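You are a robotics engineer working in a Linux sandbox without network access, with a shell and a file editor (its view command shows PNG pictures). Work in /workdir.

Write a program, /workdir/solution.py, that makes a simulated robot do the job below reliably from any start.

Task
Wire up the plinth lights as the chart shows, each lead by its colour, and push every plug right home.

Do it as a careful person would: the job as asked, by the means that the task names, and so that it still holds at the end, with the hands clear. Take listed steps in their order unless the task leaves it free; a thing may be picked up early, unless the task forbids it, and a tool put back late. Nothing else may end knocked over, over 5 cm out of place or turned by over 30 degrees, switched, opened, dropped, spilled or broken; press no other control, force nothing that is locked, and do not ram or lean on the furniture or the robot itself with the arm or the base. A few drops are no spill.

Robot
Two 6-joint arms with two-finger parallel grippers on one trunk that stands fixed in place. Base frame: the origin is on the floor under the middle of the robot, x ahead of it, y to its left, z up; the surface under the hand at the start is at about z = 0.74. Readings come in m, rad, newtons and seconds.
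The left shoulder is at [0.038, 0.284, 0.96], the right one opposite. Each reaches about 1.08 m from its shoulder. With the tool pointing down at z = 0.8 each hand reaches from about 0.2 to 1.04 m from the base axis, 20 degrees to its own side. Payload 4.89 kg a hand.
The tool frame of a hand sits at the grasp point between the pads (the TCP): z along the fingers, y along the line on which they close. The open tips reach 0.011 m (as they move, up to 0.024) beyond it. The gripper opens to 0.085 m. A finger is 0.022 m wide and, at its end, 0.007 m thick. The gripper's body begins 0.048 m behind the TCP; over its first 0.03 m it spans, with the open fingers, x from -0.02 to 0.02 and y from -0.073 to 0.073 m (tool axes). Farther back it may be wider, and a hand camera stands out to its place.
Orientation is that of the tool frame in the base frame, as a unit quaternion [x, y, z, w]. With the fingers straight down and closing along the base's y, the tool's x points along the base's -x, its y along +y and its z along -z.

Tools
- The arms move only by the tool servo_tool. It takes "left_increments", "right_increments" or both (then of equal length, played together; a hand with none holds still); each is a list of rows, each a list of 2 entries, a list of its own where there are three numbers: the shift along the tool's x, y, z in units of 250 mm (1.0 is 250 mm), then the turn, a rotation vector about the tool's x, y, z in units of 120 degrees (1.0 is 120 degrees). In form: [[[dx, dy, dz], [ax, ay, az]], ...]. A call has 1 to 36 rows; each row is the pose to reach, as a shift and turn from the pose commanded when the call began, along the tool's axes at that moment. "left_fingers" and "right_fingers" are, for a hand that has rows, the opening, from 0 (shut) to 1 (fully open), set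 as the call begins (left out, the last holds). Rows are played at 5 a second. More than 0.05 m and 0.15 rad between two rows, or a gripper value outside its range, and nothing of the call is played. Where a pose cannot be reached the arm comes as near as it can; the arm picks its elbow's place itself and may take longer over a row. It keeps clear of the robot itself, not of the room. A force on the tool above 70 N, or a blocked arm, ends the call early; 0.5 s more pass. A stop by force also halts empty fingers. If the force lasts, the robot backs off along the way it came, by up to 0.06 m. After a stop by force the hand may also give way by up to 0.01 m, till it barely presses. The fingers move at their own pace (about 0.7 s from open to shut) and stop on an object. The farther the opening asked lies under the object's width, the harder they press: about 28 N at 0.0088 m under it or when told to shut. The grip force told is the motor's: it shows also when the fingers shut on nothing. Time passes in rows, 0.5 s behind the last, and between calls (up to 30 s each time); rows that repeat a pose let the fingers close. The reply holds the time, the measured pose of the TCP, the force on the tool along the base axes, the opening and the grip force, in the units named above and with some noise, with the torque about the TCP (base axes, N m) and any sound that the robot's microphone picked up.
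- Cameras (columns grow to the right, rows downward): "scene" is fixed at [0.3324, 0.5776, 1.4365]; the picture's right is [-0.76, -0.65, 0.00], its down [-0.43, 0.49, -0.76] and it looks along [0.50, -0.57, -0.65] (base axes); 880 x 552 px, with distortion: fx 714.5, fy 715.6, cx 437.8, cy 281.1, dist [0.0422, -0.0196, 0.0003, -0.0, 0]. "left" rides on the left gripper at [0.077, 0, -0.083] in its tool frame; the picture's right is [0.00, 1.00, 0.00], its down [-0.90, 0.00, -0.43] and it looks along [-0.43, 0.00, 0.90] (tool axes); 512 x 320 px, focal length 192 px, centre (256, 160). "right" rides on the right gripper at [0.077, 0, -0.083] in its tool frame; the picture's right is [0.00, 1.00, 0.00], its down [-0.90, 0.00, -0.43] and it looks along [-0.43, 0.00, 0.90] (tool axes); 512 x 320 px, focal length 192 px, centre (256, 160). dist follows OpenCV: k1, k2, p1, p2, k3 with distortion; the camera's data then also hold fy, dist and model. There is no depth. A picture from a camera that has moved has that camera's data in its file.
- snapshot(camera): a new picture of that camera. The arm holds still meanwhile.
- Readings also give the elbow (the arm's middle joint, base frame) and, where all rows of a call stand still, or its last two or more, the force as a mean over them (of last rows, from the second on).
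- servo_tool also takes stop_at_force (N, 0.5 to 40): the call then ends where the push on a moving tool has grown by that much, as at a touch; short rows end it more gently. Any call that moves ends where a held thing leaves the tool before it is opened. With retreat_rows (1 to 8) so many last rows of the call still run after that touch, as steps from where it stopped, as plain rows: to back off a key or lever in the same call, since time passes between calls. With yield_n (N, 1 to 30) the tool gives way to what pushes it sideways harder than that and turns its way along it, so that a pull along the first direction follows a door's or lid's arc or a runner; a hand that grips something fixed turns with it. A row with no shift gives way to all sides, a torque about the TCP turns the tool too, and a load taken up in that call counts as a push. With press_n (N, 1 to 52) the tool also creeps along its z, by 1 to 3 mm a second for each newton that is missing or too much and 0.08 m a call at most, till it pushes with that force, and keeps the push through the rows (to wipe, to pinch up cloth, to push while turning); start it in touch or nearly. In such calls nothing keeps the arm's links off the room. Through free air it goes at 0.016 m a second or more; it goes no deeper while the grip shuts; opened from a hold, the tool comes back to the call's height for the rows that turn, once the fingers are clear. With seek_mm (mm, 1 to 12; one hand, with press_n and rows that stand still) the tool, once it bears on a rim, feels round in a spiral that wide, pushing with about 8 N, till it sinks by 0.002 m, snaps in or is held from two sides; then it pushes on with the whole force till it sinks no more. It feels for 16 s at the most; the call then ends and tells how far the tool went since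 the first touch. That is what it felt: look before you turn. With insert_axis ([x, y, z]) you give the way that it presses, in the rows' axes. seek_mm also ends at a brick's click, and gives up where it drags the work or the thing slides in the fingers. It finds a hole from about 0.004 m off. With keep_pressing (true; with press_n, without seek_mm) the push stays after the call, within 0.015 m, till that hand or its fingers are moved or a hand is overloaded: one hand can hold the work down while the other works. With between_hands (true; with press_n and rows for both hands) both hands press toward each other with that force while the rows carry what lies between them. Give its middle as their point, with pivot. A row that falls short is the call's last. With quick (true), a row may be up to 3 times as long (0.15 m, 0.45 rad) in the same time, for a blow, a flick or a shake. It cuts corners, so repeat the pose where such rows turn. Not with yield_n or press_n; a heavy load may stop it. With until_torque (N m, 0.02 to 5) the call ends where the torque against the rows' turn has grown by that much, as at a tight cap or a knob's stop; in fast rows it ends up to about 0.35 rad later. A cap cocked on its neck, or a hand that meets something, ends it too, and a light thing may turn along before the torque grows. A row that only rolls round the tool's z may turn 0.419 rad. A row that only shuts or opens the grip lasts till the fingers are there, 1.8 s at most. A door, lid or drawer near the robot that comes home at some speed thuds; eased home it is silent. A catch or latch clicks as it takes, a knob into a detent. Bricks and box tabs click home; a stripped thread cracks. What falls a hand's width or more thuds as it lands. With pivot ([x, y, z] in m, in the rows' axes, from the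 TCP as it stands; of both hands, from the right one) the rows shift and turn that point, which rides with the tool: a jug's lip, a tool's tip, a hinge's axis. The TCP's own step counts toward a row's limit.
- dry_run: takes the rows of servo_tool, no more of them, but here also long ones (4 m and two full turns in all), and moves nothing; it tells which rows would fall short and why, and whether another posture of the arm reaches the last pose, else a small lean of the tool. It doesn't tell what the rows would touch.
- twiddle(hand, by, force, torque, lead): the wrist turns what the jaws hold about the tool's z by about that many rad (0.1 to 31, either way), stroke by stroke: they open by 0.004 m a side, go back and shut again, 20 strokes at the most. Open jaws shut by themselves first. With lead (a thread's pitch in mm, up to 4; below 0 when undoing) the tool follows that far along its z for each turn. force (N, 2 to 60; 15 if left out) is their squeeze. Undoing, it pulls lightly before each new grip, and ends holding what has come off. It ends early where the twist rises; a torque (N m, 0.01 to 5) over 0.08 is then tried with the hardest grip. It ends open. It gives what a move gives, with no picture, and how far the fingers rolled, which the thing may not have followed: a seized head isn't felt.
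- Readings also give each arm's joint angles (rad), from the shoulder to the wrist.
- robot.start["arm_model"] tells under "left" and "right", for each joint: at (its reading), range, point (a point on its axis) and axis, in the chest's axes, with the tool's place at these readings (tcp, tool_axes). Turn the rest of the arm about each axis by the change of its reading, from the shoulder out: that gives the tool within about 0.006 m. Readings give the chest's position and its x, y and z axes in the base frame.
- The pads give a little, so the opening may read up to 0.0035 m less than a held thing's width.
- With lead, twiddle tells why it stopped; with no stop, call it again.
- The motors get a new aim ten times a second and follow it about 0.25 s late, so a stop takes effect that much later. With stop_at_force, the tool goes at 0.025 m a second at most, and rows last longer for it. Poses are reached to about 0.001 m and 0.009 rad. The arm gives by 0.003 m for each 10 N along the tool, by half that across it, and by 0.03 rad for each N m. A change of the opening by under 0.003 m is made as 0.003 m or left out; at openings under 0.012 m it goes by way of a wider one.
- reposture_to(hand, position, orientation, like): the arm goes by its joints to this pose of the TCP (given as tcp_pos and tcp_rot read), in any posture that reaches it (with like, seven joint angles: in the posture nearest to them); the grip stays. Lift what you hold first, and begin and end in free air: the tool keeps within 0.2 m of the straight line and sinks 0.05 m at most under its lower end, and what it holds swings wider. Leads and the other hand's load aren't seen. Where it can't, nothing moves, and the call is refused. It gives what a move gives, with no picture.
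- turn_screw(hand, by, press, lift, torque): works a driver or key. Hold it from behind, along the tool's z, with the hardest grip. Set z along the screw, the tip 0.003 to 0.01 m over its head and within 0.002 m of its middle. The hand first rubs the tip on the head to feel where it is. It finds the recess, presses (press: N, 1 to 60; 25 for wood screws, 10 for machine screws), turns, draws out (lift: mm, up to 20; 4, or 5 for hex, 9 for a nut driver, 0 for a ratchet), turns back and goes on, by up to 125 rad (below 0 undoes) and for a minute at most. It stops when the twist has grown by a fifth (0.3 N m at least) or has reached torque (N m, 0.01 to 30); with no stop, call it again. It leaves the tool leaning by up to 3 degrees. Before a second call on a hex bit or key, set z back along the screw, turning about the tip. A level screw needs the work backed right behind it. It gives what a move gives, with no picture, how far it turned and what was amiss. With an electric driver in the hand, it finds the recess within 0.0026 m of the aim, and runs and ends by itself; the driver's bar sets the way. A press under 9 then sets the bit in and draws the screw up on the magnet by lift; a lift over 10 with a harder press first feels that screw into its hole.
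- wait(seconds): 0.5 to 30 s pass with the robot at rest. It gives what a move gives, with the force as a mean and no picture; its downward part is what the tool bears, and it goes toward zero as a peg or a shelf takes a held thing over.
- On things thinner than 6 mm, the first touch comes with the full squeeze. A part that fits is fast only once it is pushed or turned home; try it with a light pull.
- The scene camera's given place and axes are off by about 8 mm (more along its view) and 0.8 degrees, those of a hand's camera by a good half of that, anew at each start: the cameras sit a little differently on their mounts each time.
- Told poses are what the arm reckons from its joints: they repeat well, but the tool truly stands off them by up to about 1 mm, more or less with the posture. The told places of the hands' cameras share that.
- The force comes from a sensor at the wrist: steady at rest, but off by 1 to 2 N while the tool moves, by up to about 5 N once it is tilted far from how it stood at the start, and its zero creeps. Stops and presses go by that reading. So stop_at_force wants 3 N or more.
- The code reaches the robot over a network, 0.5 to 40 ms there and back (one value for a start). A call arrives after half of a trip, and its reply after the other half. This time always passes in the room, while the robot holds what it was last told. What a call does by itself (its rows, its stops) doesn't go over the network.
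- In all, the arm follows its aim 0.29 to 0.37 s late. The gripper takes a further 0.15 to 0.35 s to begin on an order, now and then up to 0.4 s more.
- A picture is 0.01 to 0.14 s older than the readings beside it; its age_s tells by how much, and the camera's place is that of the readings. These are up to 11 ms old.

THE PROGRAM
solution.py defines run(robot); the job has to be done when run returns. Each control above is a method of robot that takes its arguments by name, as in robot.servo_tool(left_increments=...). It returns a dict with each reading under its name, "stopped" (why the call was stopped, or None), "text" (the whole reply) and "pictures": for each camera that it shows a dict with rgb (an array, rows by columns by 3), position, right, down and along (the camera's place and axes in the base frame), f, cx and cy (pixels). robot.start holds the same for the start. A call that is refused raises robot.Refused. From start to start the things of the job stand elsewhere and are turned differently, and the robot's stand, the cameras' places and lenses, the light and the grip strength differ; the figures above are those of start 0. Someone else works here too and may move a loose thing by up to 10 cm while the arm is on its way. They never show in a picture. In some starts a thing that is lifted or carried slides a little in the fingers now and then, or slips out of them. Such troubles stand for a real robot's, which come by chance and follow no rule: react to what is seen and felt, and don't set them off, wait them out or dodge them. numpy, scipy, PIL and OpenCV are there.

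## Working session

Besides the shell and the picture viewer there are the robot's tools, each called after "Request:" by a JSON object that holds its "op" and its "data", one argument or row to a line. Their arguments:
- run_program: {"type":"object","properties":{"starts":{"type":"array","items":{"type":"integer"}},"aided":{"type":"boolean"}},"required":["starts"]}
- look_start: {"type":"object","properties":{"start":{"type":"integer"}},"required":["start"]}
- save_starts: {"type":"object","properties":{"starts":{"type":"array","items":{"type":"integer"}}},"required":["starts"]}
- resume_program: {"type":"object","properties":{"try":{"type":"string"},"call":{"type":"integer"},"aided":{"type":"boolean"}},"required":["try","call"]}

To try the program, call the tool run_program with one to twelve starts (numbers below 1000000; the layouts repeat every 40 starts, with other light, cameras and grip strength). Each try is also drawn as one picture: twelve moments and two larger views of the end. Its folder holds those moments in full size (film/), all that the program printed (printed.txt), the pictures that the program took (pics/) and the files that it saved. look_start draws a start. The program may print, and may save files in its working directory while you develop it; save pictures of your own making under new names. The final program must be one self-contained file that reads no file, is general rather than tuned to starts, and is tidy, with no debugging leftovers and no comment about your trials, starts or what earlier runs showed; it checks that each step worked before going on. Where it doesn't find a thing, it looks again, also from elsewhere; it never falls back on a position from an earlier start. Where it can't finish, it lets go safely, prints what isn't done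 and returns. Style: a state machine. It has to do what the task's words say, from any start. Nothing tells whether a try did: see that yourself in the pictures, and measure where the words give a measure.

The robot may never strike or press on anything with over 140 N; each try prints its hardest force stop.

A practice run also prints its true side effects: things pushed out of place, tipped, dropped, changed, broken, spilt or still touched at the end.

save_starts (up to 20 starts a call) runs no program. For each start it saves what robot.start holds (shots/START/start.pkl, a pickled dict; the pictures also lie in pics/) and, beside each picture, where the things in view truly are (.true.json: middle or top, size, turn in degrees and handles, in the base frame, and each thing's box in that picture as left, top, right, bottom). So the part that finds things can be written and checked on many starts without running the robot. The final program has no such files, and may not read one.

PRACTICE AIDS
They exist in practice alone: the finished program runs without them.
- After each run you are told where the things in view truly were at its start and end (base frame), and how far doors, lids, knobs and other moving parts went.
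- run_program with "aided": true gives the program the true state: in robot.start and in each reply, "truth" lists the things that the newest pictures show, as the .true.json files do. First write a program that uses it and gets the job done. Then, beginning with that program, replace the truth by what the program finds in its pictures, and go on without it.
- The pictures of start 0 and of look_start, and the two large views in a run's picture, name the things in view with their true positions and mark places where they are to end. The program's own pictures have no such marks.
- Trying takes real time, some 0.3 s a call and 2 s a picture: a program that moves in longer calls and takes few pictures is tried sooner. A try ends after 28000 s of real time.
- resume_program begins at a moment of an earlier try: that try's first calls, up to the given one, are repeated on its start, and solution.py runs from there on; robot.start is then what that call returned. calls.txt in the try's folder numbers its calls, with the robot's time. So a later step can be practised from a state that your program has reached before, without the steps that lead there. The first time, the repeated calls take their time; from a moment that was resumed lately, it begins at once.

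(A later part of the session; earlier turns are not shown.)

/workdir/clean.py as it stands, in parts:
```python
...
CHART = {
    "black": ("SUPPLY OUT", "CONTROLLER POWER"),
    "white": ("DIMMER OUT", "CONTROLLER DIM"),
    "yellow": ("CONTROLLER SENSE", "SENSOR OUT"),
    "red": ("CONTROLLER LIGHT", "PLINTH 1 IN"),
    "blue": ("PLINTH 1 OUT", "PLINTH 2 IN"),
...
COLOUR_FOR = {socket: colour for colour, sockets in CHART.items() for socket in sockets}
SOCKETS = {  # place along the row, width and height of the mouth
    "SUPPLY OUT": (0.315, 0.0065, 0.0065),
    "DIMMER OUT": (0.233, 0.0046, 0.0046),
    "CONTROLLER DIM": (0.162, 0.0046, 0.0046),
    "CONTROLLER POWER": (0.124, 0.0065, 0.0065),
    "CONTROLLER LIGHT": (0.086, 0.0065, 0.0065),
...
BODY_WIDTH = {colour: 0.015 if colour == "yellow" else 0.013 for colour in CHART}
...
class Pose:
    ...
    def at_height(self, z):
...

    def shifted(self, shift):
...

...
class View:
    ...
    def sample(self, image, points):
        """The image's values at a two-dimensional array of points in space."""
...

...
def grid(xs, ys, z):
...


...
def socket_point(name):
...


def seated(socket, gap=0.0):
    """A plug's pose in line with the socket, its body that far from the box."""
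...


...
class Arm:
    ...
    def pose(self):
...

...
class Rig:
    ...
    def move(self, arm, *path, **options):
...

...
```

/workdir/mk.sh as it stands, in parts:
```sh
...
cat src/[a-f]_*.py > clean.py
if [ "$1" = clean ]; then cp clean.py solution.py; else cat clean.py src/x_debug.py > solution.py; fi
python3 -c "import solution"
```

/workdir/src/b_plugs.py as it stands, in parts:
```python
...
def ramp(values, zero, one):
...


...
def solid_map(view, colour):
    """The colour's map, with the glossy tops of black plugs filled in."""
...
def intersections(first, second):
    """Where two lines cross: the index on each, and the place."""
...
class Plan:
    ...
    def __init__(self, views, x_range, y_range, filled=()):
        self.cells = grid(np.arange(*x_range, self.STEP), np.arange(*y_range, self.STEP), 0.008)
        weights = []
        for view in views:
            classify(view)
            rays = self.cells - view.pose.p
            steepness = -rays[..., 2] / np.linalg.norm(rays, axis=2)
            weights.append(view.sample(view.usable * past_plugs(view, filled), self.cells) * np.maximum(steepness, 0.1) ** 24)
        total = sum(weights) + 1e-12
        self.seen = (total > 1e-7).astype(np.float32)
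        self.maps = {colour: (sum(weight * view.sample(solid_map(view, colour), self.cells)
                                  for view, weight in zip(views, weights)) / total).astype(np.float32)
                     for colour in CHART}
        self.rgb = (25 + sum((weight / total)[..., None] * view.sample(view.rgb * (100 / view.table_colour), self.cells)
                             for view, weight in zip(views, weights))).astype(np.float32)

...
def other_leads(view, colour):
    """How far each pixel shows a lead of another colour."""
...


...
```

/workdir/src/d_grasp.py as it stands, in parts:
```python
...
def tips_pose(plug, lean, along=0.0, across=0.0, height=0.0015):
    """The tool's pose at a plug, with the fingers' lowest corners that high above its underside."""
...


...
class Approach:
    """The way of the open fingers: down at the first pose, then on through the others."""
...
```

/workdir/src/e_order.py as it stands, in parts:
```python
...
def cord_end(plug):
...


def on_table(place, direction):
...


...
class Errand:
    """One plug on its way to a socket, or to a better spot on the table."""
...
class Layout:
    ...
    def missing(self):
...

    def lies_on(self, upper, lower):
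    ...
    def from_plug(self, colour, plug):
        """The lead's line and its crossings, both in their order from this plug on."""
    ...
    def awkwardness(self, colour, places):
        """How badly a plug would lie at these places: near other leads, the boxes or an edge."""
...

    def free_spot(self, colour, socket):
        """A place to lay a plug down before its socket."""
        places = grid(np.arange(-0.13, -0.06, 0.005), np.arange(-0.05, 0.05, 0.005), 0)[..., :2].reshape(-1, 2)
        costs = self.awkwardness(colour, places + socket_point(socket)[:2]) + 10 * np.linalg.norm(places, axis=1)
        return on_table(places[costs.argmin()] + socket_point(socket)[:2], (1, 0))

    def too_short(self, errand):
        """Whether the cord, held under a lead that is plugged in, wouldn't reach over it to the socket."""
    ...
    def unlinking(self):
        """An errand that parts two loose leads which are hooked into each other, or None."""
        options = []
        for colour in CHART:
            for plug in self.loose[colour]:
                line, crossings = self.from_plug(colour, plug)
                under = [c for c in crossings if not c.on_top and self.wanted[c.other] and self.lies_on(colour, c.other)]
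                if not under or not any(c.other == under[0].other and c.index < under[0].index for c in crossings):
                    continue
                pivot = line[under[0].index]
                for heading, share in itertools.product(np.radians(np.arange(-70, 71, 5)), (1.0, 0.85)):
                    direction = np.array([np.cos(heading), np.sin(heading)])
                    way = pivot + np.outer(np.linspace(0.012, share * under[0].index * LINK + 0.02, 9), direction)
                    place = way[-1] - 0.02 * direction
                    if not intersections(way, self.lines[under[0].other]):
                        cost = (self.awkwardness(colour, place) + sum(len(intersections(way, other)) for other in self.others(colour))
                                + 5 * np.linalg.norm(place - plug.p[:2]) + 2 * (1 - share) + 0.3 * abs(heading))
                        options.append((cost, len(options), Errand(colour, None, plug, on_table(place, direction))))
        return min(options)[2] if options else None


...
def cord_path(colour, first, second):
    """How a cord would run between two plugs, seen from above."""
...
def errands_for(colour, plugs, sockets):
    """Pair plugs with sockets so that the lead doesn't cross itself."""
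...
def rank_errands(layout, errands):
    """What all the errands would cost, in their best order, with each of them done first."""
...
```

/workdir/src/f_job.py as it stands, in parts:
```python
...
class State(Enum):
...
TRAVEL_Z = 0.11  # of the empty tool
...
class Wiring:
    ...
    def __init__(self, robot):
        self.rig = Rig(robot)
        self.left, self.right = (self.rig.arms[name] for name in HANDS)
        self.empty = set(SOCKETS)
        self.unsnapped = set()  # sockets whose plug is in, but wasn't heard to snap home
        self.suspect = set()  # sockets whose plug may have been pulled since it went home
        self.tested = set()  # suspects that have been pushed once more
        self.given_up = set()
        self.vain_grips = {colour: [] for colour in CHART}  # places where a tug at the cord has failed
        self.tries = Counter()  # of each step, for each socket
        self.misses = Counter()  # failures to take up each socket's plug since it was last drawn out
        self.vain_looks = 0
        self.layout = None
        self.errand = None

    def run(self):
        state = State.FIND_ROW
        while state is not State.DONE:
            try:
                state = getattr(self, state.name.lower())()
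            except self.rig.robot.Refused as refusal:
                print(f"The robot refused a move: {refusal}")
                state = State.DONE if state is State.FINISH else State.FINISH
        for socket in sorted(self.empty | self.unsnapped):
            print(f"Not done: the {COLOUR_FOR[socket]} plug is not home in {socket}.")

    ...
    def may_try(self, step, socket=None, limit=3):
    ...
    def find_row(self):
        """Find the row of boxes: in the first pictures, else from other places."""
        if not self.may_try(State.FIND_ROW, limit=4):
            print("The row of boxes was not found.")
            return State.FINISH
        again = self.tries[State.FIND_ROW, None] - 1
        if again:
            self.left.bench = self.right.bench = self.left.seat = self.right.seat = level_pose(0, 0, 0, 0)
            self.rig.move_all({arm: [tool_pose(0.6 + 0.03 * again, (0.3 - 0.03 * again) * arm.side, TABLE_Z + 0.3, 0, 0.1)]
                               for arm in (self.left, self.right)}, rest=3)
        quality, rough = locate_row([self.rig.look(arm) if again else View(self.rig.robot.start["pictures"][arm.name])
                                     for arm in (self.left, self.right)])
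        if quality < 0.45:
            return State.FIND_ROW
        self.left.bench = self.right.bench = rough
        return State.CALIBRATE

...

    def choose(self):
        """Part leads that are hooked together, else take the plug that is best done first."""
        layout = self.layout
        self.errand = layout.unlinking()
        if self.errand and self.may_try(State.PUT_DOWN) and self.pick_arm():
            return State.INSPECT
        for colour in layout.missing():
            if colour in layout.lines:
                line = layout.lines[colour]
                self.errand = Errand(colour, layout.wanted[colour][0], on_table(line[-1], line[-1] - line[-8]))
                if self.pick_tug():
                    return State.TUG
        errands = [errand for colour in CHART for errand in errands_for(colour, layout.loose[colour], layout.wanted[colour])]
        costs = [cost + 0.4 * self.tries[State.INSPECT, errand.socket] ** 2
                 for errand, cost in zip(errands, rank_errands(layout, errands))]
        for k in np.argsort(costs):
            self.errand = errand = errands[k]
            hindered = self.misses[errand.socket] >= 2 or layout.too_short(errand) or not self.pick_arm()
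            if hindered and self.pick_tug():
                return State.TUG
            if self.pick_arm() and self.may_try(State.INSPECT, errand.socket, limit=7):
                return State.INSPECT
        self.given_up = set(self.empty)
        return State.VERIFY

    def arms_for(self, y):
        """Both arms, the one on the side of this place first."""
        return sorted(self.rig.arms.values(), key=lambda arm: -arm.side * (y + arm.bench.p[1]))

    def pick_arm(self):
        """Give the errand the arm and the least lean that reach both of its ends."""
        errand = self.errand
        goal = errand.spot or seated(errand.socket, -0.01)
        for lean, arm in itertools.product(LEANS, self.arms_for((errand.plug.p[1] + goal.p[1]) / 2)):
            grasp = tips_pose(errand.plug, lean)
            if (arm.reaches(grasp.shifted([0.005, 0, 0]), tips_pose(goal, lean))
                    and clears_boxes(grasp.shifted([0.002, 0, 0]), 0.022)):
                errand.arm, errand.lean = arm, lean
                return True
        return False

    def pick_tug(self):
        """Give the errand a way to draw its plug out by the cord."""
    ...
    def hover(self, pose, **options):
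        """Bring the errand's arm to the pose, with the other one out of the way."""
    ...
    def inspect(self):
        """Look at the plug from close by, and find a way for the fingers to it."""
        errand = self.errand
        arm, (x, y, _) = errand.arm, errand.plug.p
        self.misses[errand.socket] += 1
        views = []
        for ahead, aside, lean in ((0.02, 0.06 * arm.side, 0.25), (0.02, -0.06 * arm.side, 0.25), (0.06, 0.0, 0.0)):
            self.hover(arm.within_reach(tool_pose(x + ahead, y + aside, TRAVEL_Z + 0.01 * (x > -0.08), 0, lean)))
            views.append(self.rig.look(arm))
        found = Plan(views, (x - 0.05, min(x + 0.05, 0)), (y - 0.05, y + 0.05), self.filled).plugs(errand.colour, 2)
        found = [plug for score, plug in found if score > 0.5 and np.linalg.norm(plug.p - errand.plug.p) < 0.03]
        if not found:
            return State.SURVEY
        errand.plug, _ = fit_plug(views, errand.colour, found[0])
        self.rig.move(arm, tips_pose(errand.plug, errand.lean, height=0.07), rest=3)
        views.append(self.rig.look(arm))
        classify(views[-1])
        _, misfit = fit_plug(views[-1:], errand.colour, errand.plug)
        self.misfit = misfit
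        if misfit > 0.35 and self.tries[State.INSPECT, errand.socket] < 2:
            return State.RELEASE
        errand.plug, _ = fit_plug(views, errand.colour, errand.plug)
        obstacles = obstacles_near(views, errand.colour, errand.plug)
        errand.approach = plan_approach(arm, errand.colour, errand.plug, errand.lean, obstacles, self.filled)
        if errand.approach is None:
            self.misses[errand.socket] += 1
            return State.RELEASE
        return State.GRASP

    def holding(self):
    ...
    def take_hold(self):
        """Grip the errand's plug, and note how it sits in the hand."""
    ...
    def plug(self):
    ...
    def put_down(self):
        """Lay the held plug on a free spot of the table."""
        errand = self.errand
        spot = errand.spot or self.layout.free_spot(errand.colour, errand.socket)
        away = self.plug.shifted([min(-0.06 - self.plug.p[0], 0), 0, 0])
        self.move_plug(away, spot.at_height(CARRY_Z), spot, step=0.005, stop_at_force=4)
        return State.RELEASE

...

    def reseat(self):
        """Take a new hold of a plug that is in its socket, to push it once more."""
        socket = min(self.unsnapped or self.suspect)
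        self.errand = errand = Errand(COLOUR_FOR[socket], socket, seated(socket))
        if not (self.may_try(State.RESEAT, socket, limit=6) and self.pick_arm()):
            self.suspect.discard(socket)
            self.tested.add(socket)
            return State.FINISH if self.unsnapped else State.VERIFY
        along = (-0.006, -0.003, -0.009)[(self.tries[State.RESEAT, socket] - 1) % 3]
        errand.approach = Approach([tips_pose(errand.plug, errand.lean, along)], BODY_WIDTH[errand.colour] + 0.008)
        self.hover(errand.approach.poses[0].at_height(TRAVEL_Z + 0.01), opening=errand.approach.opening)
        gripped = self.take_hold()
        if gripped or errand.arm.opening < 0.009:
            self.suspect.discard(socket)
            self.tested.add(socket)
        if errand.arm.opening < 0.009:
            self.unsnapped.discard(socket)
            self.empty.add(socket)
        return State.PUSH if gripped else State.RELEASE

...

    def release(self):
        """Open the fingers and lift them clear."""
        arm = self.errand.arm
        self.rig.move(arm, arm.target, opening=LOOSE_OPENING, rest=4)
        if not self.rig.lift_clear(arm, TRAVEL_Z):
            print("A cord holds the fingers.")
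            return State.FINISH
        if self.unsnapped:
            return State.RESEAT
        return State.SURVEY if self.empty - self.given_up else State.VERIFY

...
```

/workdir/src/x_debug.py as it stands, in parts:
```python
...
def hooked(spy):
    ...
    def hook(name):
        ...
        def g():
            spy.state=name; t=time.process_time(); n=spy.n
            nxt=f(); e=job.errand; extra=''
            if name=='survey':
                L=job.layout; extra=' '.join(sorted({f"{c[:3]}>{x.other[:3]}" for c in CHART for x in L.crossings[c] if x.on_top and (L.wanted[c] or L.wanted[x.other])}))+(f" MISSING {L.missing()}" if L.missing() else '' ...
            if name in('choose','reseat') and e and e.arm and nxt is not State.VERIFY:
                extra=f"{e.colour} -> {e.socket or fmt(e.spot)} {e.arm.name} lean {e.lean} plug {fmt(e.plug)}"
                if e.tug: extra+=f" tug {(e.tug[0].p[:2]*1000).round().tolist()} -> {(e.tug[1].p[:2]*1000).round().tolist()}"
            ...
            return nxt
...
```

```bash
cd /workdir && grep -h -A12 "^inspect.*GRASP" runs/015_*/log.txt | awk '/^inspect.*cost/{c=$NF} /^grasp/{print c,$3}' | sort -n | awk '{k=($1<0.5?"<0.5":$1<1.5?"<1.5":$1<3?"<3":$1<6?"<6":">6"); n[k" "$2]++} END{for(k in n) print k,n[k]}' | sort
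python3 - <<'EOF'
def sub(f,a,b,n=1):
    s=open(f).read(); assert s.count(a)>=1,(f,a); open(f,'w').write(s.replace(a,b,n))
B='src/b_plugs.py'; E='src/e_order.py'; F='src/f_job.py'; D='src/d_grasp.py'; X='src/x_debug.py'
sub(B,"""        self.maps = {colour: (sum(weight * view.sample(solid_map(view, colour), self.cells)
                                  for view, weight in zip(views, weights)) / total).astype(np.float32)
                     for colour in CHART}
""","""        self.maps = {}
        for colour in CHART:
            clear = [weight * view.sample(1.04 - other_leads(view, colour), self.cells) for view, weight in zip(views, weights)]
            self.maps[colour] = (sum(weight * view.sample(solid_map(view, colour), self.cells)
                                     for view, weight in zip(views, clear)) / (sum(clear) + 1e-12)).astype(np.float32)
""")
sub(E,'''    def free_spot(self, colour, socket):
        """A place to lay a plug down before its socket."""
        places = grid(np.arange(-0.13, -0.06, 0.005), np.arange(-0.05, 0.05, 0.005), 0)[..., :2].reshape(-1, 2)
        costs = self.awkwardness(colour, places + socket_point(socket)[:2]) + 10 * np.linalg.norm(places, axis=1)
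        return on_table(places[costs.argmin()] + socket_point(socket)[:2], (1, 0))
''','''    def free_spot(self, colour, y, shunned=()):
        """A place to lay a plug down, near this place along the row and clear of the shunned lines."""
        places = grid(np.arange(-0.14, -0.08, 0.005), y + np.arange(-0.06, 0.06, 0.005), 0)[..., :2].reshape(-1, 2)
        costs = self.awkwardness(colour, places) + 10 * np.linalg.norm(places - [0, y], axis=1)
        for line in shunned:
            costs += 1.5 * ramp(cKDTree(line).query(places)[0], 0.035, 0.012)
        return on_table(places[costs.argmin()], (1, 0))

    def clearing(self, errand, errands):
        """An errand that first moves a plug away from under this one's socket, or None."""
        for other in errands:
            x, y, _ = other.plug.p
            if other is not errand and x > -0.068 and abs(y - SOCKETS[errand.socket][0]) < 0.036:
                own_leg = self.from_plug(other.colour, other.plug)[0][-60:]
                to_come = cord_path(errand.colour, *map(seated, CHART[errand.colour]))
                toward = np.clip(SOCKETS[other.socket][0], y - 0.03, y + 0.03)
                return Errand(other.colour, None, other.plug, self.free_spot(other.colour, toward, (own_leg, to_come)))
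        return None
''')
sub(E,"""            for plug in self.loose[colour]:
                line, crossings = self.from_plug(colour, plug)
                under = [c for c in crossings if not c.on_top and self.wanted[c.other] and self.lies_on(colour, c.other)]
""","""            for plug in self.loose[colour] if len(self.loose[colour]) == 2 else ():
                line, crossings = self.from_plug(colour, plug)
                under = [c for c in crossings if not c.on_top and len(self.loose[c.other]) == 2 and self.lies_on(colour, c.other)]
""")
sub(E,"if not intersections(way, self.lines[under[0].other]):","if place[0] < -0.05 and not intersections(way, self.lines[under[0].other]):")
s=open(F).read()
a=s.index("    def choose(self):"); b=s.index("    def arms_for(self, y):")
s=s[:a]+'''    def choose(self):
        """Take the plug that is best done first, after making way for it where that is needed."""
        layout = self.layout
        if self.pick_aside(layout.unlinking()):
            return State.INSPECT
        for colour in layout.missing():
            if colour in layout.lines:
                line = layout.lines[colour]
                self.errand = Errand(colour, layout.wanted[colour][0], on_table(line[-1], line[-1] - line[-8]))
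                if self.pick_tug():
                    return State.TUG
        errands = [errand for colour in CHART for errand in errands_for(colour, layout.loose[colour], layout.wanted[colour])]
        costs = [cost + 0.4 * self.tries[State.INSPECT, errand.socket] ** 2
                 for errand, cost in zip(errands, rank_errands(layout, errands))]
        for k in np.argsort(costs):
            self.errand = errand = errands[k]
            hindered = self.misses[errand.socket] >= 2 or layout.too_short(errand) or not self.pick_arm()
            if hindered and self.pick_tug():
                return State.TUG
            if self.misses[errand.socket] >= 4 and self.pick_blocker():
                return State.REGRIP
            if self.pick_aside(layout.clearing(errand, errands)):
                return State.INSPECT
            self.errand = errand
            if self.pick_arm() and self.may_try(State.INSPECT, errand.socket, limit=8):
                return State.INSPECT
        self.given_up = set(self.empty)
        return State.VERIFY

    def pick_aside(self, errand):
        """Take on an errand that only moves a plug out of the way, if there is one."""
        self.errand = errand
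        return errand is not None and self.may_try(State.PUT_DOWN, errand.colour) and self.pick_arm()

    def pick_blocker(self):
        """Find the seated plug that stands over the errand's plug, to draw it out again."""
        place = self.errand.plug.p[:2]
        socket = min(self.filled, key=lambda name: np.linalg.norm(cord_end(seated(name)) - place), default=None)
        if socket and np.linalg.norm(cord_end(seated(socket)) - place) < 0.05 and self.may_try(State.PULL_OUT, socket, limit=2):
            self.misses[self.errand.socket] = 0
            self.in_the_way.add(socket)
        return bool(self.in_the_way)

'''+s[b:]
a=s.index("    def reseat(self):"); b=s.index("    def release(self):")
s=s[:a]+'''    def regrip(self):
        """Take a new hold of a plug that is in its socket: to push it once more, or to draw it out."""
        socket = min(self.unsnapped or self.in_the_way or self.suspect)
        then = State.PULL_OUT if socket in self.in_the_way else State.PUSH
        self.in_the_way.discard(socket)
        self.errand = errand = Errand(COLOUR_FOR[socket], socket, seated(socket))
        if not (self.may_try(State.REGRIP, socket, limit=6) and self.pick_arm()):
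            if socket in self.unsnapped:
                self.unsnapped.remove(socket)
                self.stuck.add(socket)
            self.suspect.discard(socket)
            self.tested.add(socket)
            return self.what_next()
        along = (-0.006, -0.003, -0.009)[(self.tries[State.REGRIP, socket] - 1) % 3]
        errand.approach = Approach([tips_pose(errand.plug, errand.lean, along)], BODY_WIDTH[errand.colour] + 0.008)
        self.hover(errand.approach.poses[0].at_height(TRAVEL_Z + 0.01), opening=errand.approach.opening)
        if self.take_hold():
            self.suspect.discard(socket)
            self.tested.add(socket)
            return then
        if errand.arm.opening < 0.009:
            self.vacate(socket)
        return State.RELEASE

    def vacate(self, socket):
        self.unsnapped.discard(socket)
        self.suspect.discard(socket)
        self.empty.add(socket)

    def pull_out(self):
        """Draw out a plug that is in the way, or won't snap home, as when a cord is caught on its pin."""
        errand, rig = self.errand, self.rig
        arm = errand.arm
        rig.move(arm, arm.pose)
        if rig.move(arm, arm.pose.shifted([-0.03, 0, 0]), step=0.001, stop_at_force=40, in_touch=True) or not self.holding():
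            self.suspect.add(errand.socket)
            return State.RELEASE
        self.vacate(errand.socket)
        return State.PUT_DOWN

'''+s[b:]
s=s.replace("RESEAT","REGRIP")
open(F,'w').write(s)
sub(F,'''            return State.FINISH
        if self.unsnapped:
            return State.REGRIP
''','''            return State.FINISH
        return self.what_next()

    def what_next(self):
        if self.unsnapped:
            return State.REGRIP
''')
sub(F,"""        self.given_up = set()
""","""        self.in_the_way = set()  # sockets whose plug has to come out again for a while
        self.stuck = set()  # sockets whose plug would neither go home nor come out
        self.given_up = set()  # empty sockets whose plug couldn't be got at
""")
sub(F,"sorted(self.empty | self.unsnapped)","sorted(self.empty | self.unsnapped | self.stuck)")
sub(F,"self.layout.free_spot(errand.colour, errand.socket)","self.layout.free_spot(errand.colour, SOCKETS[errand.socket][0])")
sub(F,"        if errand.approach is None:\n","        if errand.approach is None or errand.approach.cost > 6 and self.tries[State.INSPECT, errand.socket] < 2:\n")
sub(X,"'reseat'","'regrip'")
EOF
sed -i 's/reseat/regrip/g' odd.py; sh mk.sh; python3 t9.py 015_start5:16 015_start15:16 015_start10:205 015_start10:236 015_start9:16 015_start11:333 2>&1 | cut -c1-200
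```

```text
<0.5 CARRY 105
<1.5 CARRY 17
<3 CARRY 14
<6 CARRY 10
>6 CARRY 1
>6 RELEASE 1
015_start5:16 INSPECT ('white', None, 'left') [] 4.7
015_start15:16 INSPECT ('white', 'CONTROLLER DIM', 'left') [] 4.6
015_start10:205 INSPECT ('red', 'PLINTH 1 IN', 'right') ['red'] 3.3
015_start10:236 TUG ('red', 'PLINTH 1 IN', 'left') ['red'] 3.3
015_start9:16 INSPECT ('white', 'CONTROLLER DIM', 'left') [] 4.7
015_start11:333 INSPECT ('green', 'PLINTH 3 IN', 'right') [] 1.5
```

View /workdir/v/a.png

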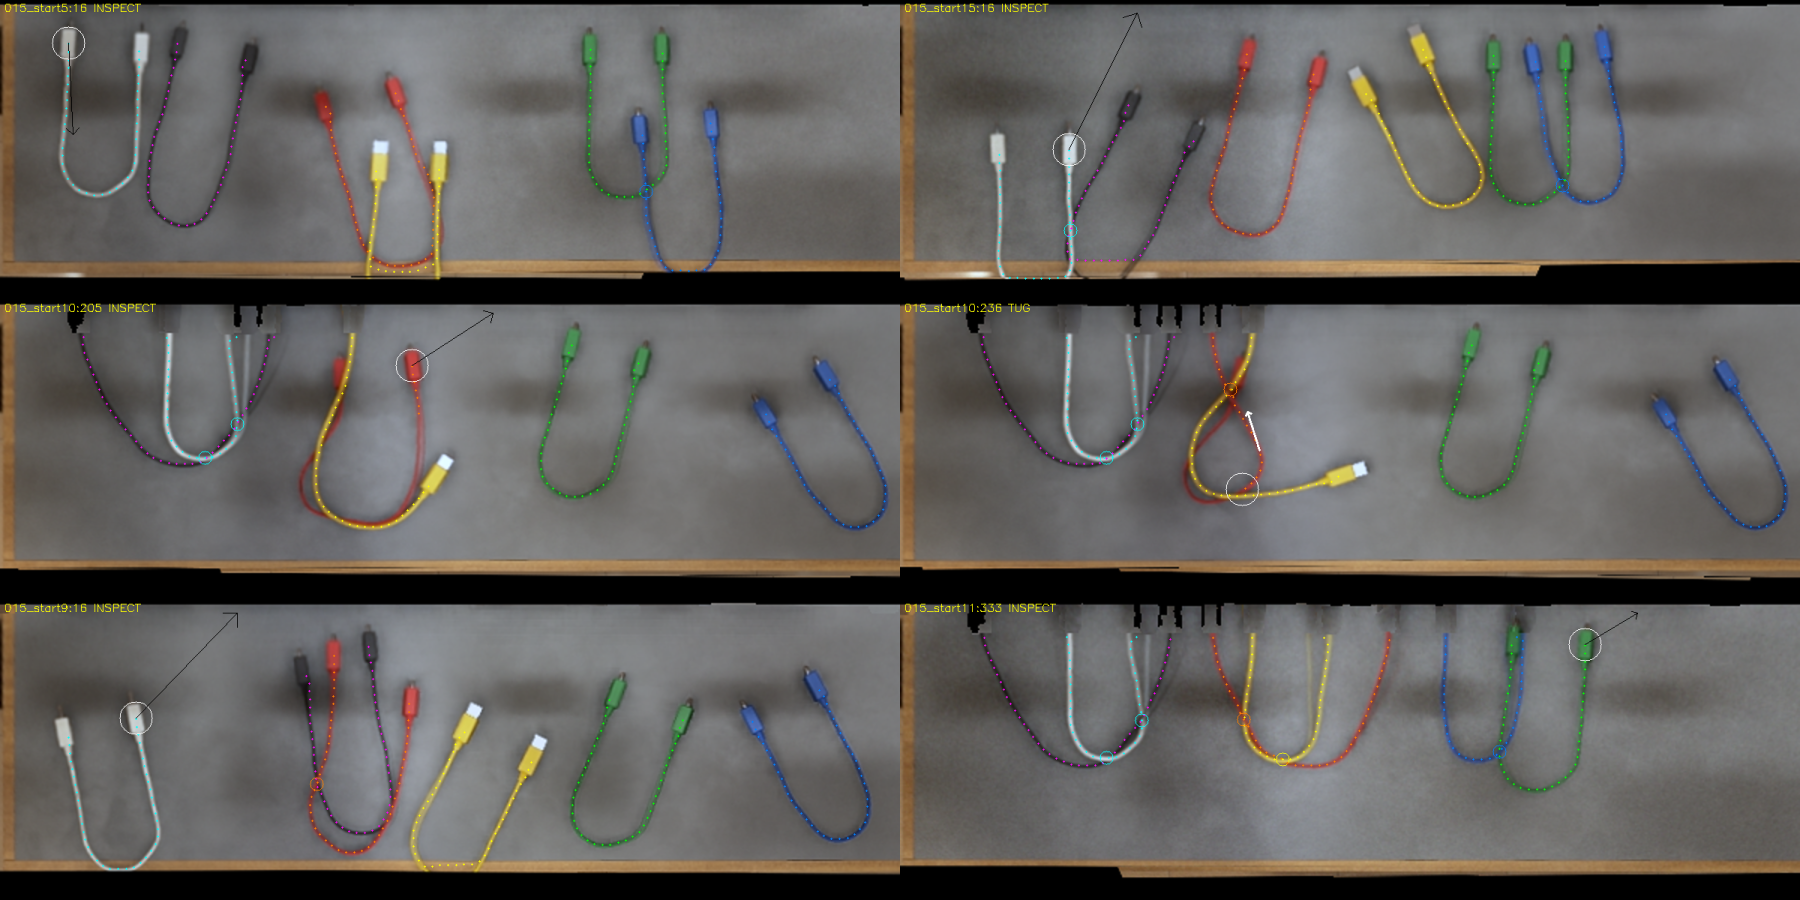

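Request:
{"op": "run_program", "data": {
  "starts": [5,16,17,18,19,20,21,22,23,24,25,26],
  "aided": true
}}

```text
start 5: the program ran to its end; ended at 826 s after 478 calls; force stops 0; side effects: none; picture: runs/016_start5/film.png
truly, at the start (base frame, m): black lead middle [0.751, 0.208, 0.743]; black plug middle [0.863, 0.22, 0.746], turned -103.0 degrees; black plug middle [0.847, 0.15, 0.746], turned -103.0 degrees; white lead middle [0.767, 0.3, 0.743]; white plug middle [0.864, 0.33, 0.746], turned -94.0 degrees; white plug middle [0.859, 0.258, 0.746], turned -94.0 degrees; yellow lead middle [0.646, -0.005, 0.745]; yellow plug middle [0.741, 0.02, 0.746], turned -94.0 degrees; yellow plug middle [0.74, -0.04, 0.746], turned -93.0 degrees; red lead middle [0.704, 0.008, 0.743]; red plug middle [0.799, 0.075, 0.746], turned -76.0 degrees; red plug middle [0.813, 0.004, 0.746], turned -70.0 degrees; blue lead middle [0.686, -0.285, 0.744]; blue plug middle [0.775, -0.241, 0.747], turned -84.0 degrees; blue plug middle [0.782, -0.312, 0.746], turned -85.0 degrees; green lead middle [0.763, -0.227, 0.743]
truly, at the end (base frame, m): black lead middle [0.795, 0.22, 0.757]; black plug middle [0.892, 0.315, 0.774], turned -90.0 degrees; black plug middle [0.892, 0.124, 0.774], turned -90.0 degrees; white lead middle [0.801, 0.195, 0.759]; white plug middle [0.894, 0.233, 0.774], turned -90.0 degrees; white plug middle [0.894, 0.162, 0.774], turned -90.0 degrees; yellow lead middle [0.802, 0.0, 0.76]; yellow plug middle [0.894, 0.048, 0.774], turned -90.0 degrees; yellow plug middle [0.894, -0.021, 0.774], turned -90.0 degrees; red lead middle [0.794, 0.003, 0.757]; red plug middle [0.892, 0.086, 0.774], turned -90.0 degrees; red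 plug middle [0.892, -0.094, 0.774], turned -90.0 degrees; blue lead middle [0.802, -0.189, 0.758]; blue plug middle [0.892, -0.146, 0.774], turned -90.0 degrees; blue plug middle [0.892, -0.216, 0.774], turned -90.0 degrees; green lead middle [0.808, -0.278, 0.763]

start 16: the program ran to its end; ended at 1007 s after 559 calls; force stops 0; side effects: none; picture: runs/016_start16/film.png
truly, at the start (base frame, m): black lead middle [0.693, 0.201, 0.743]; black plug middle [0.791, 0.256, 0.746], turned -79.0 degrees; black plug middle [0.805, 0.185, 0.746], turned -79.0 degrees; white lead middle [0.724, 0.309, 0.743]; white plug middle [0.787, 0.389, 0.746], turned -59.0 degrees; white plug middle [0.824, 0.327, 0.746], turned -59.0 degrees; yellow lead middle [0.726, 0.014, 0.745]; yellow plug middle [0.839, 0.009, 0.747], turned -112.0 degrees; yellow plug middle [0.782, -0.063, 0.746], turned -112.0 degrees; red lead middle [0.732, 0.037, 0.743]; red plug middle [0.795, 0.127, 0.746], turned -51.0 degrees; red plug middle [0.842, 0.072, 0.746], turned -58.0 degrees; blue lead middle [0.761, -0.356, 0.743]; blue plug middle [0.841, -0.296, 0.746], turned -74.0 degrees; blue plug middle [0.861, -0.366, 0.746], turned -74.0 degrees; green lead middle [0.669, -0.111, 0.743]
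truly, at the end (base frame, m): black lead middle [0.795, 0.27, 0.757]; black plug middle [0.892, 0.365, 0.774], turned -89.0 degrees; black plug middle [0.892, 0.174, 0.774], turned -90.0 degrees; white lead middle [0.801, 0.245, 0.76]; white plug middle [0.894, 0.283, 0.774], turned -90.0 degrees; white plug middle [0.894, 0.212, 0.774], turned -90.0 degrees; yellow lead middle [0.836, 0.108, 0.762]; yellow plug middle [0.893, 0.098, 0.774], turned -89.0 degrees; yellow plug middle [0.894, 0.029, 0.774], turned -90.0 degrees; red lead middle [0.794, 0.049, 0.758]; red plug middle [0.892, 0.136, 0.774], turned -90.0 degrees; red plug middle [0.892, -0.044, 0.774], turned -90.0 degrees; blue lead middle [0.803, -0.147, 0.76]; blue plug middle [0.892, -0.096, 0.774], turned -90.0 degrees; blue plug middle [0.892, -0.166, 0.774], turned -90.0 degrees; green lead middle [0.805, -0.235, 0.759]

start 17: the program ran to its end; ended at 916 s after 520 calls; force stops 0; side effects: none; picture: runs/016_start17/film.png
truly, at the start (base frame, m): black lead middle [0.647, 0.117, 0.743]; black plug middle [0.743, 0.176, 0.746], turned -77.0 degrees; black plug middle [0.76, 0.106, 0.746], turned -77.0 degrees; white lead middle [0.609, 0.259, 0.743]; white plug middle [0.696, 0.311, 0.746], turned -80.0 degrees; white plug middle [0.708, 0.24, 0.746], turned -80.0 degrees; yellow lead middle [0.668, -0.093, 0.743]; yellow plug middle [0.754, -0.04, 0.746], turned -79.0 degrees; yellow plug middle [0.768, -0.11, 0.746], turned -79.0 degrees; red lead middle [0.644, 0.03, 0.743]; red plug middle [0.749, 0.071, 0.746], turned -87.0 degrees; red plug middle [0.753, -0.001, 0.746], turned -87.0 degrees; blue lead middle [0.717, -0.354, 0.743]; blue plug middle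 [0.815, -0.334, 0.746], turned -100.0 degrees; blue plug middle [0.803, -0.405, 0.746], turned -100.0 degrees; green lead middle [0.649, -0.234, 0.743]
truly, at the end (base frame, m): black lead middle [0.745, 0.22, 0.757]; black plug middle [0.842, 0.315, 0.774], turned -90.0 degrees; black plug middle [0.842, 0.124, 0.774], turned -90.0 degrees; white lead middle [0.751, 0.195, 0.76]; white plug middle [0.844, 0.233, 0.774], turned -90.0 degrees; white plug middle [0.844, 0.162, 0.774], turned -90.0 degrees; yellow lead middle [0.751, 0.017, 0.76]; yellow plug middle [0.844, 0.048, 0.774], turned -90.0 degrees; yellow plug middle [0.844, -0.021, 0.774], turned -90.0 degrees; red lead middle [0.744, -0.006, 0.757]; red plug middle [0.842, 0.086, 0.774], turned -89.0 degrees; red plug middle [0.842, -0.094, 0.774], turned -90.0 degrees; blue lead middle [0.751, -0.183, 0.758]; blue plug middle [0.842, -0.146, 0.774], turned -90.0 degrees; blue plug middle [0.842, -0.216, 0.774], turned -90.0 degrees; green lead middle [0.752, -0.305, 0.758]

start 18: the program ran to its end; ended at 1100 s after 590 calls; force stops 0; side effects: none; picture: runs/016_start18/film.png
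truly, at the start (base frame, m): black lead middle [0.684, 0.128, 0.743]; black plug middle [0.79, 0.167, 0.746], turned -88.0 degrees; black plug middle [0.792, 0.095, 0.746], turned -88.0 degrees; white lead middle [0.674, 0.224, 0.743]; white plug middle [0.743, 0.298, 0.746], turned -64.0 degrees; white plug middle [0.775, 0.234, 0.746], turned -64.0 degrees; yellow lead middle [0.689, -0.13, 0.743]; yellow plug middle [0.756, -0.052, 0.746], turned -59.0 degrees; yellow plug middle [0.785, -0.114, 0.746], turned -60.0 degrees; red lead middle [0.696, 0.108, 0.744]; red plug middle [0.807, 0.134, 0.746], turned -96.0 degrees; red plug middle [0.799, 0.063, 0.746], turned -96.0 degrees; blue lead middle [0.667, -0.34, 0.743]; blue plug middle [0.766, -0.351, 0.746], turned -117.0 degrees; blue plug middle [0.733, -0.415, 0.746], turned -117.0 degrees; green lead middle [0.709, -0.216, 0.743]
truly, at the end (base frame, m): black lead middle [0.766, 0.189, 0.759]; black plug middle [0.842, 0.124, 0.774], turned -90.0 degrees; white lead middle [0.752, 0.195, 0.757]; white plug middle [0.844, 0.233, 0.774], turned -90.0 degrees; white plug middle [0.844, 0.162, 0.774], turned -90.0 degrees; yellow lead middle [0.751, 0.018, 0.761]; yellow plug middle [0.844, 0.048, 0.774], turned -90.0 degrees; yellow plug middle [0.844, -0.021, 0.774], turned -90.0 degrees; red lead middle [0.744, -0.001, 0.756]; red plug middle [0.842, 0.086, 0.774], turned -89.0 degrees; red plug middle [0.842, -0.094, 0.774], turned -91.0 degrees; blue lead middle [0.757, -0.205, 0.762]; blue plug middle [0.842, -0.146, 0.774], turned -90.0 degrees; blue plug middle [0.842, -0.216, 0.774], turned -90.0 degrees; green lead middle [0.752, -0.294, 0.759]; green plug middle [0.842, -0.268, 0.774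], turned -90.0 degrees

start 19: the program ran to its end; ended at 813 s after 465 calls; force stops 0; side effects: none; picture: runs/016_start19/film.png
truly, at the start (base frame, m): black lead middle [0.649, 0.138, 0.743]; black plug middle [0.762, 0.132, 0.746], turned -112.0 degrees; black plug middle [0.736, 0.065, 0.746], turned -112.0 degrees; white lead middle [0.699, 0.225, 0.743]; white plug middle [0.788, 0.273, 0.746], turned -82.0 degrees; white plug middle [0.798, 0.202, 0.746], turned -82.0 degrees; yellow lead middle [0.688, -0.151, 0.743]; yellow plug middle [0.787, -0.125, 0.746], turned -91.0 degrees; yellow plug middle [0.778, -0.194, 0.746], turned -96.0 degrees; red lead middle [0.641, -0.071, 0.743]; red plug middle [0.741, -0.006, 0.746], turned -66.0 degrees; red plug middle [0.743, -0.067, 0.746], turned -66.0 degrees; blue lead middle [0.658, -0.429, 0.743]; blue plug middle [0.753, -0.399, 0.746], turned -94.0 degrees; blue plug middle [0.749, -0.471, 0.746], turned -94.0 degrees; green lead middle [0.624, -0.214, 0.744]
truly, at the end (base frame, m): black lead middle [0.746, 0.163, 0.758]; black plug middle [0.842, 0.074, 0.775], turned -91.0 degrees; white lead middle [0.754, 0.165, 0.76]; white plug middle [0.844, 0.183, 0.774], turned -90.0 degrees; white plug middle [0.844, 0.112, 0.774], turned -90.0 degrees; yellow lead middle [0.751, -0.035, 0.758]; yellow plug middle [0.844, -0.002, 0.774], turned -90.0 degrees; yellow plug middle [0.844, -0.071, 0.774], turned -90.0 degrees; red lead middle [0.744, -0.058, 0.758]; red plug middle [0.842, 0.036, 0.774], turned -90.0 degrees; red plug middle [0.842, -0.144, 0.774], turned -90.0 degrees; blue lead middle [0.751, -0.231, 0.758]; blue plug middle [0.842, -0.196, 0.774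], turned -90.0 degrees; blue plug middle [0.842, -0.266, 0.774], turned -90.0 degrees; green lead middle [0.751, -0.352, 0.758]; green plug middle [0.842, -0.318, 0.774], turned -90.0 degrees

start 20: the program ran to its end; ended at 873 s after 495 calls; force stops 0; side effects: none; picture: runs/016_start20/film.png
truly, at the start (base frame, m): black lead middle [0.643, 0.141, 0.743]; black plug middle [0.743, 0.194, 0.746], turned -80.0 degrees; black plug middle [0.755, 0.123, 0.746], turned -80.0 degrees; white lead middle [0.696, 0.246, 0.743]; white plug middle [0.78, 0.304, 0.746], turned -76.0 degrees; white plug middle [0.797, 0.234, 0.746], turned -76.0 degrees; yellow lead middle [0.707, -0.123, 0.743]; yellow plug middle [0.786, -0.06, 0.746], turned -72.0 degrees; yellow plug middle [0.809, -0.129, 0.746], turned -72.0 degrees; red lead middle [0.679, 0.048, 0.743]; red plug middle [0.792, 0.06, 0.746], turned -103.0 degrees; red plug middle [0.776, -0.011, 0.746], turned -103.0 degrees; blue lead middle [0.694, -0.4, 0.743]; blue plug middle [0.769, -0.335, 0.746], turned -70.0 degrees; blue plug middle [0.793, -0.402, 0.746], turned -70.0 degrees; green lead middle [0.708, -0.208, 0.743]
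truly, at the end (base frame, m): black lead middle [0.746, 0.213, 0.757]; black plug middle [0.842, 0.124, 0.774], turned -90.0 degrees; white lead middle [0.754, 0.215, 0.761]; white plug middle [0.844, 0.233, 0.774], turned -90.0 degrees; white plug middle [0.844, 0.162, 0.774], turned -90.0 degrees; yellow lead middle [0.751, 0.017, 0.76]; yellow plug middle [0.844, 0.048, 0.774], turned -90.0 degrees; yellow plug middle [0.844, -0.021, 0.774], turned -90.0 degrees; red lead middle [0.744, -0.005, 0.757]; red plug middle [0.842, 0.086, 0.774], turned -89.0 degrees; red plug middle [0.842, -0.094, 0.774], turned -90.0 degrees; blue lead middle [0.751, -0.181, 0.758]; blue plug middle [0.842, -0.146, 0.774], turned -90.0 degrees; blue plug middle [0.842, -0.216, 0.774], turned -90.0 degrees; green lead middle [0.751, -0.302, 0.757]; green plug middle [0.842, -0.268, 0.774], turned -91.0 degrees

start 21: the program ran to its end; ended at 782 s after 461 calls; force stops 0; side effects: none; picture: runs/016_start21/film.png
truly, at the start (base frame, m): black lead middle [0.647, 0.091, 0.743]; black plug middle [0.724, 0.174, 0.746], turned -61.0 degrees; black plug middle [0.759, 0.111, 0.746], turned -61.0 degrees; white lead middle [0.624, 0.222, 0.743]; white plug middle [0.688, 0.3, 0.746], turned -60.0 degrees; white plug middle [0.724, 0.238, 0.746], turned -60.0 degrees; yellow lead middle [0.658, -0.08, 0.743]; yellow plug middle [0.759, -0.081, 0.746], turned -106.0 degrees; yellow plug middle [0.735, -0.141, 0.746], turned -112.0 degrees; red lead middle [0.71, 0.015, 0.743]; red plug middle [0.818, 0.048, 0.746], turned -90.0 degrees; red plug middle [0.815, -0.023, 0.746], turned -96.0 degrees; blue lead middle [0.615, -0.367, 0.743]; blue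 plug middle [0.699, -0.314, 0.746], turned -79.0 degrees; blue plug middle [0.713, -0.385, 0.746], turned -79.0 degrees; green lead middle [0.668, -0.226, 0.743]
truly, at the end (base frame, m): black lead middle [0.745, 0.221, 0.757]; black plug middle [0.842, 0.315, 0.774], turned -90.0 degrees; black plug middle [0.842, 0.124, 0.774], turned -90.0 degrees; white lead middle [0.751, 0.195, 0.76]; white plug middle [0.844, 0.233, 0.774], turned -90.0 degrees; white plug middle [0.844, 0.162, 0.774], turned -90.0 degrees; yellow lead middle [0.751, 0.014, 0.758]; yellow plug middle [0.844, 0.048, 0.774], turned -90.0 degrees; yellow plug middle [0.844, -0.021, 0.774], turned -90.0 degrees; red lead middle [0.744, -0.002, 0.756]; red plug middle [0.842, 0.086, 0.774], turned -90.0 degrees; red plug middle [0.842, -0.094, 0.774], turned -90.0 degrees; blue lead middle [0.751, -0.181, 0.758]; blue plug middle [0.842, -0.146, 0.774], turned -90.0 degrees; blue plug middle [0.842, -0.216, 0.774], turned -90.0 degrees; green lead middle [0.752, -0.303, 0.758]

start 22: the program ran to its end; ended at 879 s after 496 calls; force stops 0; side effects: none; picture: runs/016_start22/film.png
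truly, at the start (base frame, m): black lead middle [0.694, 0.191, 0.743]; black plug middle [0.807, 0.198, 0.746], turned -105.0 degrees; black plug middle [0.789, 0.129, 0.746], turned -105.0 degrees; white lead middle [0.634, 0.32, 0.743]; white plug middle [0.734, 0.338, 0.746], turned -100.0 degrees; white plug middle [0.721, 0.267, 0.746], turned -100.0 degrees; yellow lead middle [0.705, -0.098, 0.743]; yellow plug middle [0.805, -0.064, 0.746], turned -103.0 degrees; yellow plug middle [0.788, -0.134, 0.746], turned -103.0 degrees; red lead middle [0.657, 0.007, 0.743]; red plug middle [0.762, 0.047, 0.746], turned -88.0 degrees; red plug middle [0.765, -0.025, 0.746], turned -88.0 degrees; blue lead middle [0.599, -0.385, 0.743]; blue plug middle [0.68, -0.328, 0.746], turned -76.0 degrees; blue plug middle [0.698, -0.398, 0.746], turned -76.0 degrees; green lead middle [0.612, -0.163, 0.743]
truly, at the end (base frame, m): black lead middle [0.745, 0.219, 0.759]; black plug middle [0.842, 0.315, 0.774], turned -90.0 degrees; black plug middle [0.842, 0.124, 0.774], turned -90.0 degrees; white lead middle [0.752, 0.198, 0.758]; white plug middle [0.844, 0.233, 0.774], turned -90.0 degrees; white plug middle [0.844, 0.162, 0.774], turned -90.0 degrees; yellow lead middle [0.752, 0.006, 0.758]; yellow plug middle [0.844, 0.048, 0.774], turned -90.0 degrees; yellow plug middle [0.844, -0.021, 0.774], turned -90.0 degrees; red lead middle [0.745, 0.004, 0.757]; red plug middle [0.842, 0.086, 0.774], turned -89.0 degrees; red plug middle [0.842, -0.094, 0.774], turned -90.0 degrees; blue lead middle [0.751, -0.181, 0.758]; blue plug middle [0.842, -0.146, 0.774], turned -90.0 degrees; blue plug middle [0.842, -0.216, 0.774], turned -90.0 degrees; green lead middle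 [0.752, -0.303, 0.758]

start 23: the program ran to its end; ended at 776 s after 451 calls; force stops 0; side effects: none; picture: runs/016_start23/film.png
truly, at the start (base frame, m): black lead middle [0.725, 0.164, 0.743]; black plug middle [0.84, 0.188, 0.746], turned -88.0 degrees; black plug middle [0.824, 0.124, 0.746], turned -90.0 degrees; white lead middle [0.728, 0.262, 0.743]; white plug middle [0.823, 0.298, 0.746], turned -90.0 degrees; white plug middle [0.823, 0.226, 0.746], turned -90.0 degrees; yellow lead middle [0.681, -0.098, 0.744]; yellow plug middle [0.773, -0.055, 0.746], turned -87.0 degrees; yellow plug middle [0.778, -0.127, 0.747], turned -85.0 degrees; red lead middle [0.716, 0.075, 0.743]; red plug middle [0.829, 0.078, 0.746], turned -103.0 degrees; red plug middle [0.809, 0.01, 0.746], turned -107.0 degrees; blue lead middle [0.674, -0.346, 0.743]; blue plug middle [0.773, -0.334, 0.746], turned -104.0 degrees; blue plug middle [0.755, -0.404, 0.746], turned -104.0 degrees; green lead middle [0.753, -0.144, 0.743]
truly, at the end (base frame, m): black lead middle [0.795, 0.22, 0.757]; black plug middle [0.892, 0.315, 0.774], turned -90.0 degrees; black plug middle [0.892, 0.124, 0.774], turned -90.0 degrees; white lead middle [0.802, 0.196, 0.758]; white plug middle [0.894, 0.233, 0.774], turned -90.0 degrees; white plug middle [0.894, 0.162, 0.774], turned -90.0 degrees; yellow lead middle [0.802, 0.001, 0.76]; yellow plug middle [0.894, 0.048, 0.774], turned -90.0 degrees; yellow plug middle [0.894, -0.021, 0.774], turned -90.0 degrees; red lead middle [0.794, 0.003, 0.757]; red plug middle [0.892, 0.086, 0.774], turned -90.0 degrees; red plug middle [0.892, -0.094, 0.774], turned -90.0 degrees; blue lead middle [0.801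, -0.18, 0.758]; blue plug middle [0.892, -0.146, 0.774], turned -90.0 degrees; blue plug middle [0.892, -0.216, 0.774], turned -90.0 degrees; green lead middle [0.802, -0.299, 0.757]

start 24: the program ran to its end; ended at 804 s after 457 calls; force stops 0; side effects: none; picture: runs/016_start24/film.png
truly, at the start (base frame, m): black lead middle [0.641, 0.17, 0.743]; black plug middle [0.752, 0.19, 0.746], turned -98.0 degrees; black plug middle [0.742, 0.119, 0.746], turned -98.0 degrees; white lead middle [0.655, 0.295, 0.743]; white plug middle [0.753, 0.321, 0.746], turned -96.0 degrees; white plug middle [0.745, 0.249, 0.746], turned -96.0 degrees; yellow lead middle [0.712, -0.17, 0.743]; yellow plug middle [0.788, -0.103, 0.746], turned -70.0 degrees; yellow plug middle [0.813, -0.171, 0.746], turned -70.0 degrees; red lead middle [0.698, 0.046, 0.743]; red plug middle [0.808, 0.073, 0.746], turned -95.0 degrees; red plug middle [0.802, 0.001, 0.746], turned -95.0 degrees; blue lead middle [0.668, -0.434, 0.743]; blue plug middle [0.739, -0.364, 0.746], turned -67.0 degrees; blue plug middle [0.768, -0.431, 0.746], turned -67.0 degrees; green lead middle [0.636, -0.165, 0.744]
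truly, at the end (base frame, m): black lead middle [0.745, 0.22, 0.757]; black plug middle [0.842, 0.124, 0.774], turned -90.0 degrees; white lead middle [0.751, 0.195, 0.76]; white plug middle [0.844, 0.233, 0.774], turned -90.0 degrees; white plug middle [0.844, 0.162, 0.774], turned -90.0 degrees; yellow lead middle [0.751, 0.014, 0.758]; yellow plug middle [0.844, 0.048, 0.774], turned -90.0 degrees; yellow plug middle [0.844, -0.021, 0.774], turned -90.0 degrees; red lead middle [0.744, -0.003, 0.756]; red plug middle [0.842, 0.086, 0.774], turned -90.0 degrees; red plug middle [0.842, -0.094, 0.774], turned -90.0 degrees; blue lead middle [0.751, -0.181, 0.759]; blue plug middle [0.842, -0.146, 0.774], turned -90.0 degrees; blue plug middle [0.842, -0.216, 0.775], turned -91.0 degrees; green lead middle [0.751, -0.303, 0.758]; green plug middle [0.842, -0.268, 0.774], turned -90.0 degrees

start 25: the program ran to its end; ended at 787 s after 448 calls; force stops 0; side effects: none; picture: runs/016_start25/film.png
truly, at the start (base frame, m): black lead middle [0.665, 0.11, 0.743]; black plug middle [0.762, 0.168, 0.746], turned -78.0 degrees; black plug middle [0.778, 0.097, 0.746], turned -78.0 degrees; white lead middle [0.709, 0.254, 0.743]; white plug middle [0.802, 0.294, 0.746], turned -87.0 degrees; white plug middle [0.806, 0.222, 0.746], turned -87.0 degrees; yellow lead middle [0.596, -0.069, 0.745]; yellow plug middle [0.693, -0.036, 0.746], turned -88.0 degrees; yellow plug middle [0.689, -0.101, 0.746], turned -90.0 degrees; red lead middle [0.656, -0.053, 0.743]; red plug middle [0.74, 0.026, 0.746], turned -65.0 degrees; red plug middle [0.766, -0.041, 0.746], turned -64.0 degrees; blue lead middle [0.705, -0.424, 0.743]; blue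 plug middle [0.792, -0.376, 0.746], turned -82.0 degrees; blue plug middle [0.802, -0.448, 0.746], turned -82.0 degrees; green lead middle [0.685, -0.261, 0.743]
truly, at the end (base frame, m): black lead middle [0.745, 0.17, 0.757]; black plug middle [0.842, 0.265, 0.774], turned -89.0 degrees; black plug middle [0.842, 0.074, 0.774], turned -90.0 degrees; white lead middle [0.751, 0.145, 0.76]; white plug middle [0.844, 0.183, 0.774], turned -90.0 degrees; white plug middle [0.844, 0.112, 0.774], turned -90.0 degrees; yellow lead middle [0.752, -0.049, 0.76]; yellow plug middle [0.844, -0.002, 0.774], turned -90.0 degrees; yellow plug middle [0.844, -0.071, 0.774], turned -90.0 degrees; red lead middle [0.744, -0.047, 0.757]; red plug middle [0.842, 0.036, 0.774], turned -90.0 degrees; red plug middle [0.842, -0.144, 0.774], turned -90.0 degrees; blue lead middle [0.757, -0.255, 0.761]; blue plug middle [0.842, -0.196, 0.774], turned -90.0 degrees; blue plug middle [0.842, -0.266, 0.774], turned -90.0 degrees; green lead middle [0.753, -0.343, 0.758]

start 26: the program ran to its end; ended at 731 s after 432 calls; force stops 0; side effects: none; picture: runs/016_start26/film.png
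truly, at the start (base frame, m): black lead middle [0.642, 0.226, 0.743]; black plug middle [0.729, 0.297, 0.746], turned -70.0 degrees; black plug middle [0.755, 0.23, 0.746], turned -70.0 degrees; white lead middle [0.644, 0.392, 0.743]; white plug middle [0.734, 0.439, 0.746], turned -83.0 degrees; white plug middle [0.742, 0.368, 0.746], turned -83.0 degrees; yellow lead middle [0.649, 0.03, 0.743]; yellow plug middle [0.746, 0.061, 0.746], turned -93.0 degrees; yellow plug middle [0.742, -0.011, 0.746], turned -93.0 degrees; red lead middle [0.65, 0.13, 0.743]; red plug middle [0.758, 0.165, 0.746], turned -91.0 degrees; red plug middle [0.757, 0.093, 0.746], turned -91.0 degrees; blue lead middle [0.605, -0.315, 0.743]; blue plug middle [0.673, -0.242, 0.746], turned -64.0 degrees; blue plug middle [0.705, -0.307, 0.746], turned -64.0 degrees; green lead middle [0.649, -0.099, 0.743]
truly, at the end (base frame, m): black lead middle [0.745, 0.32, 0.757]; black plug middle [0.842, 0.415, 0.774], turned -90.0 degrees; black plug middle [0.842, 0.224, 0.774], turned -90.0 degrees; white lead middle [0.751, 0.295, 0.76]; white plug middle [0.844, 0.333, 0.774], turned -90.0 degrees; white plug middle [0.844, 0.262, 0.774], turned -90.0 degrees; yellow lead middle [0.751, 0.117, 0.76]; yellow plug middle [0.844, 0.148, 0.774], turned -90.0 degrees; yellow plug middle [0.844, 0.079, 0.774], turned -90.0 degrees; red lead middle [0.744, 0.095, 0.757]; red plug middle [0.842, 0.186, 0.774], turned -90.0 degrees; red plug middle [0.842, 0.006, 0.774], turned -91.0 degrees; blue lead middle [0.751, -0.081, 0.758]; blue plug middle [0.842, -0.046, 0.774], turned -90.0 degrees; blue plug middle [0.842, -0.116, 0.774], turned -90.0 degrees; green lead middle [0.752, -0.203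, 0.758]
```

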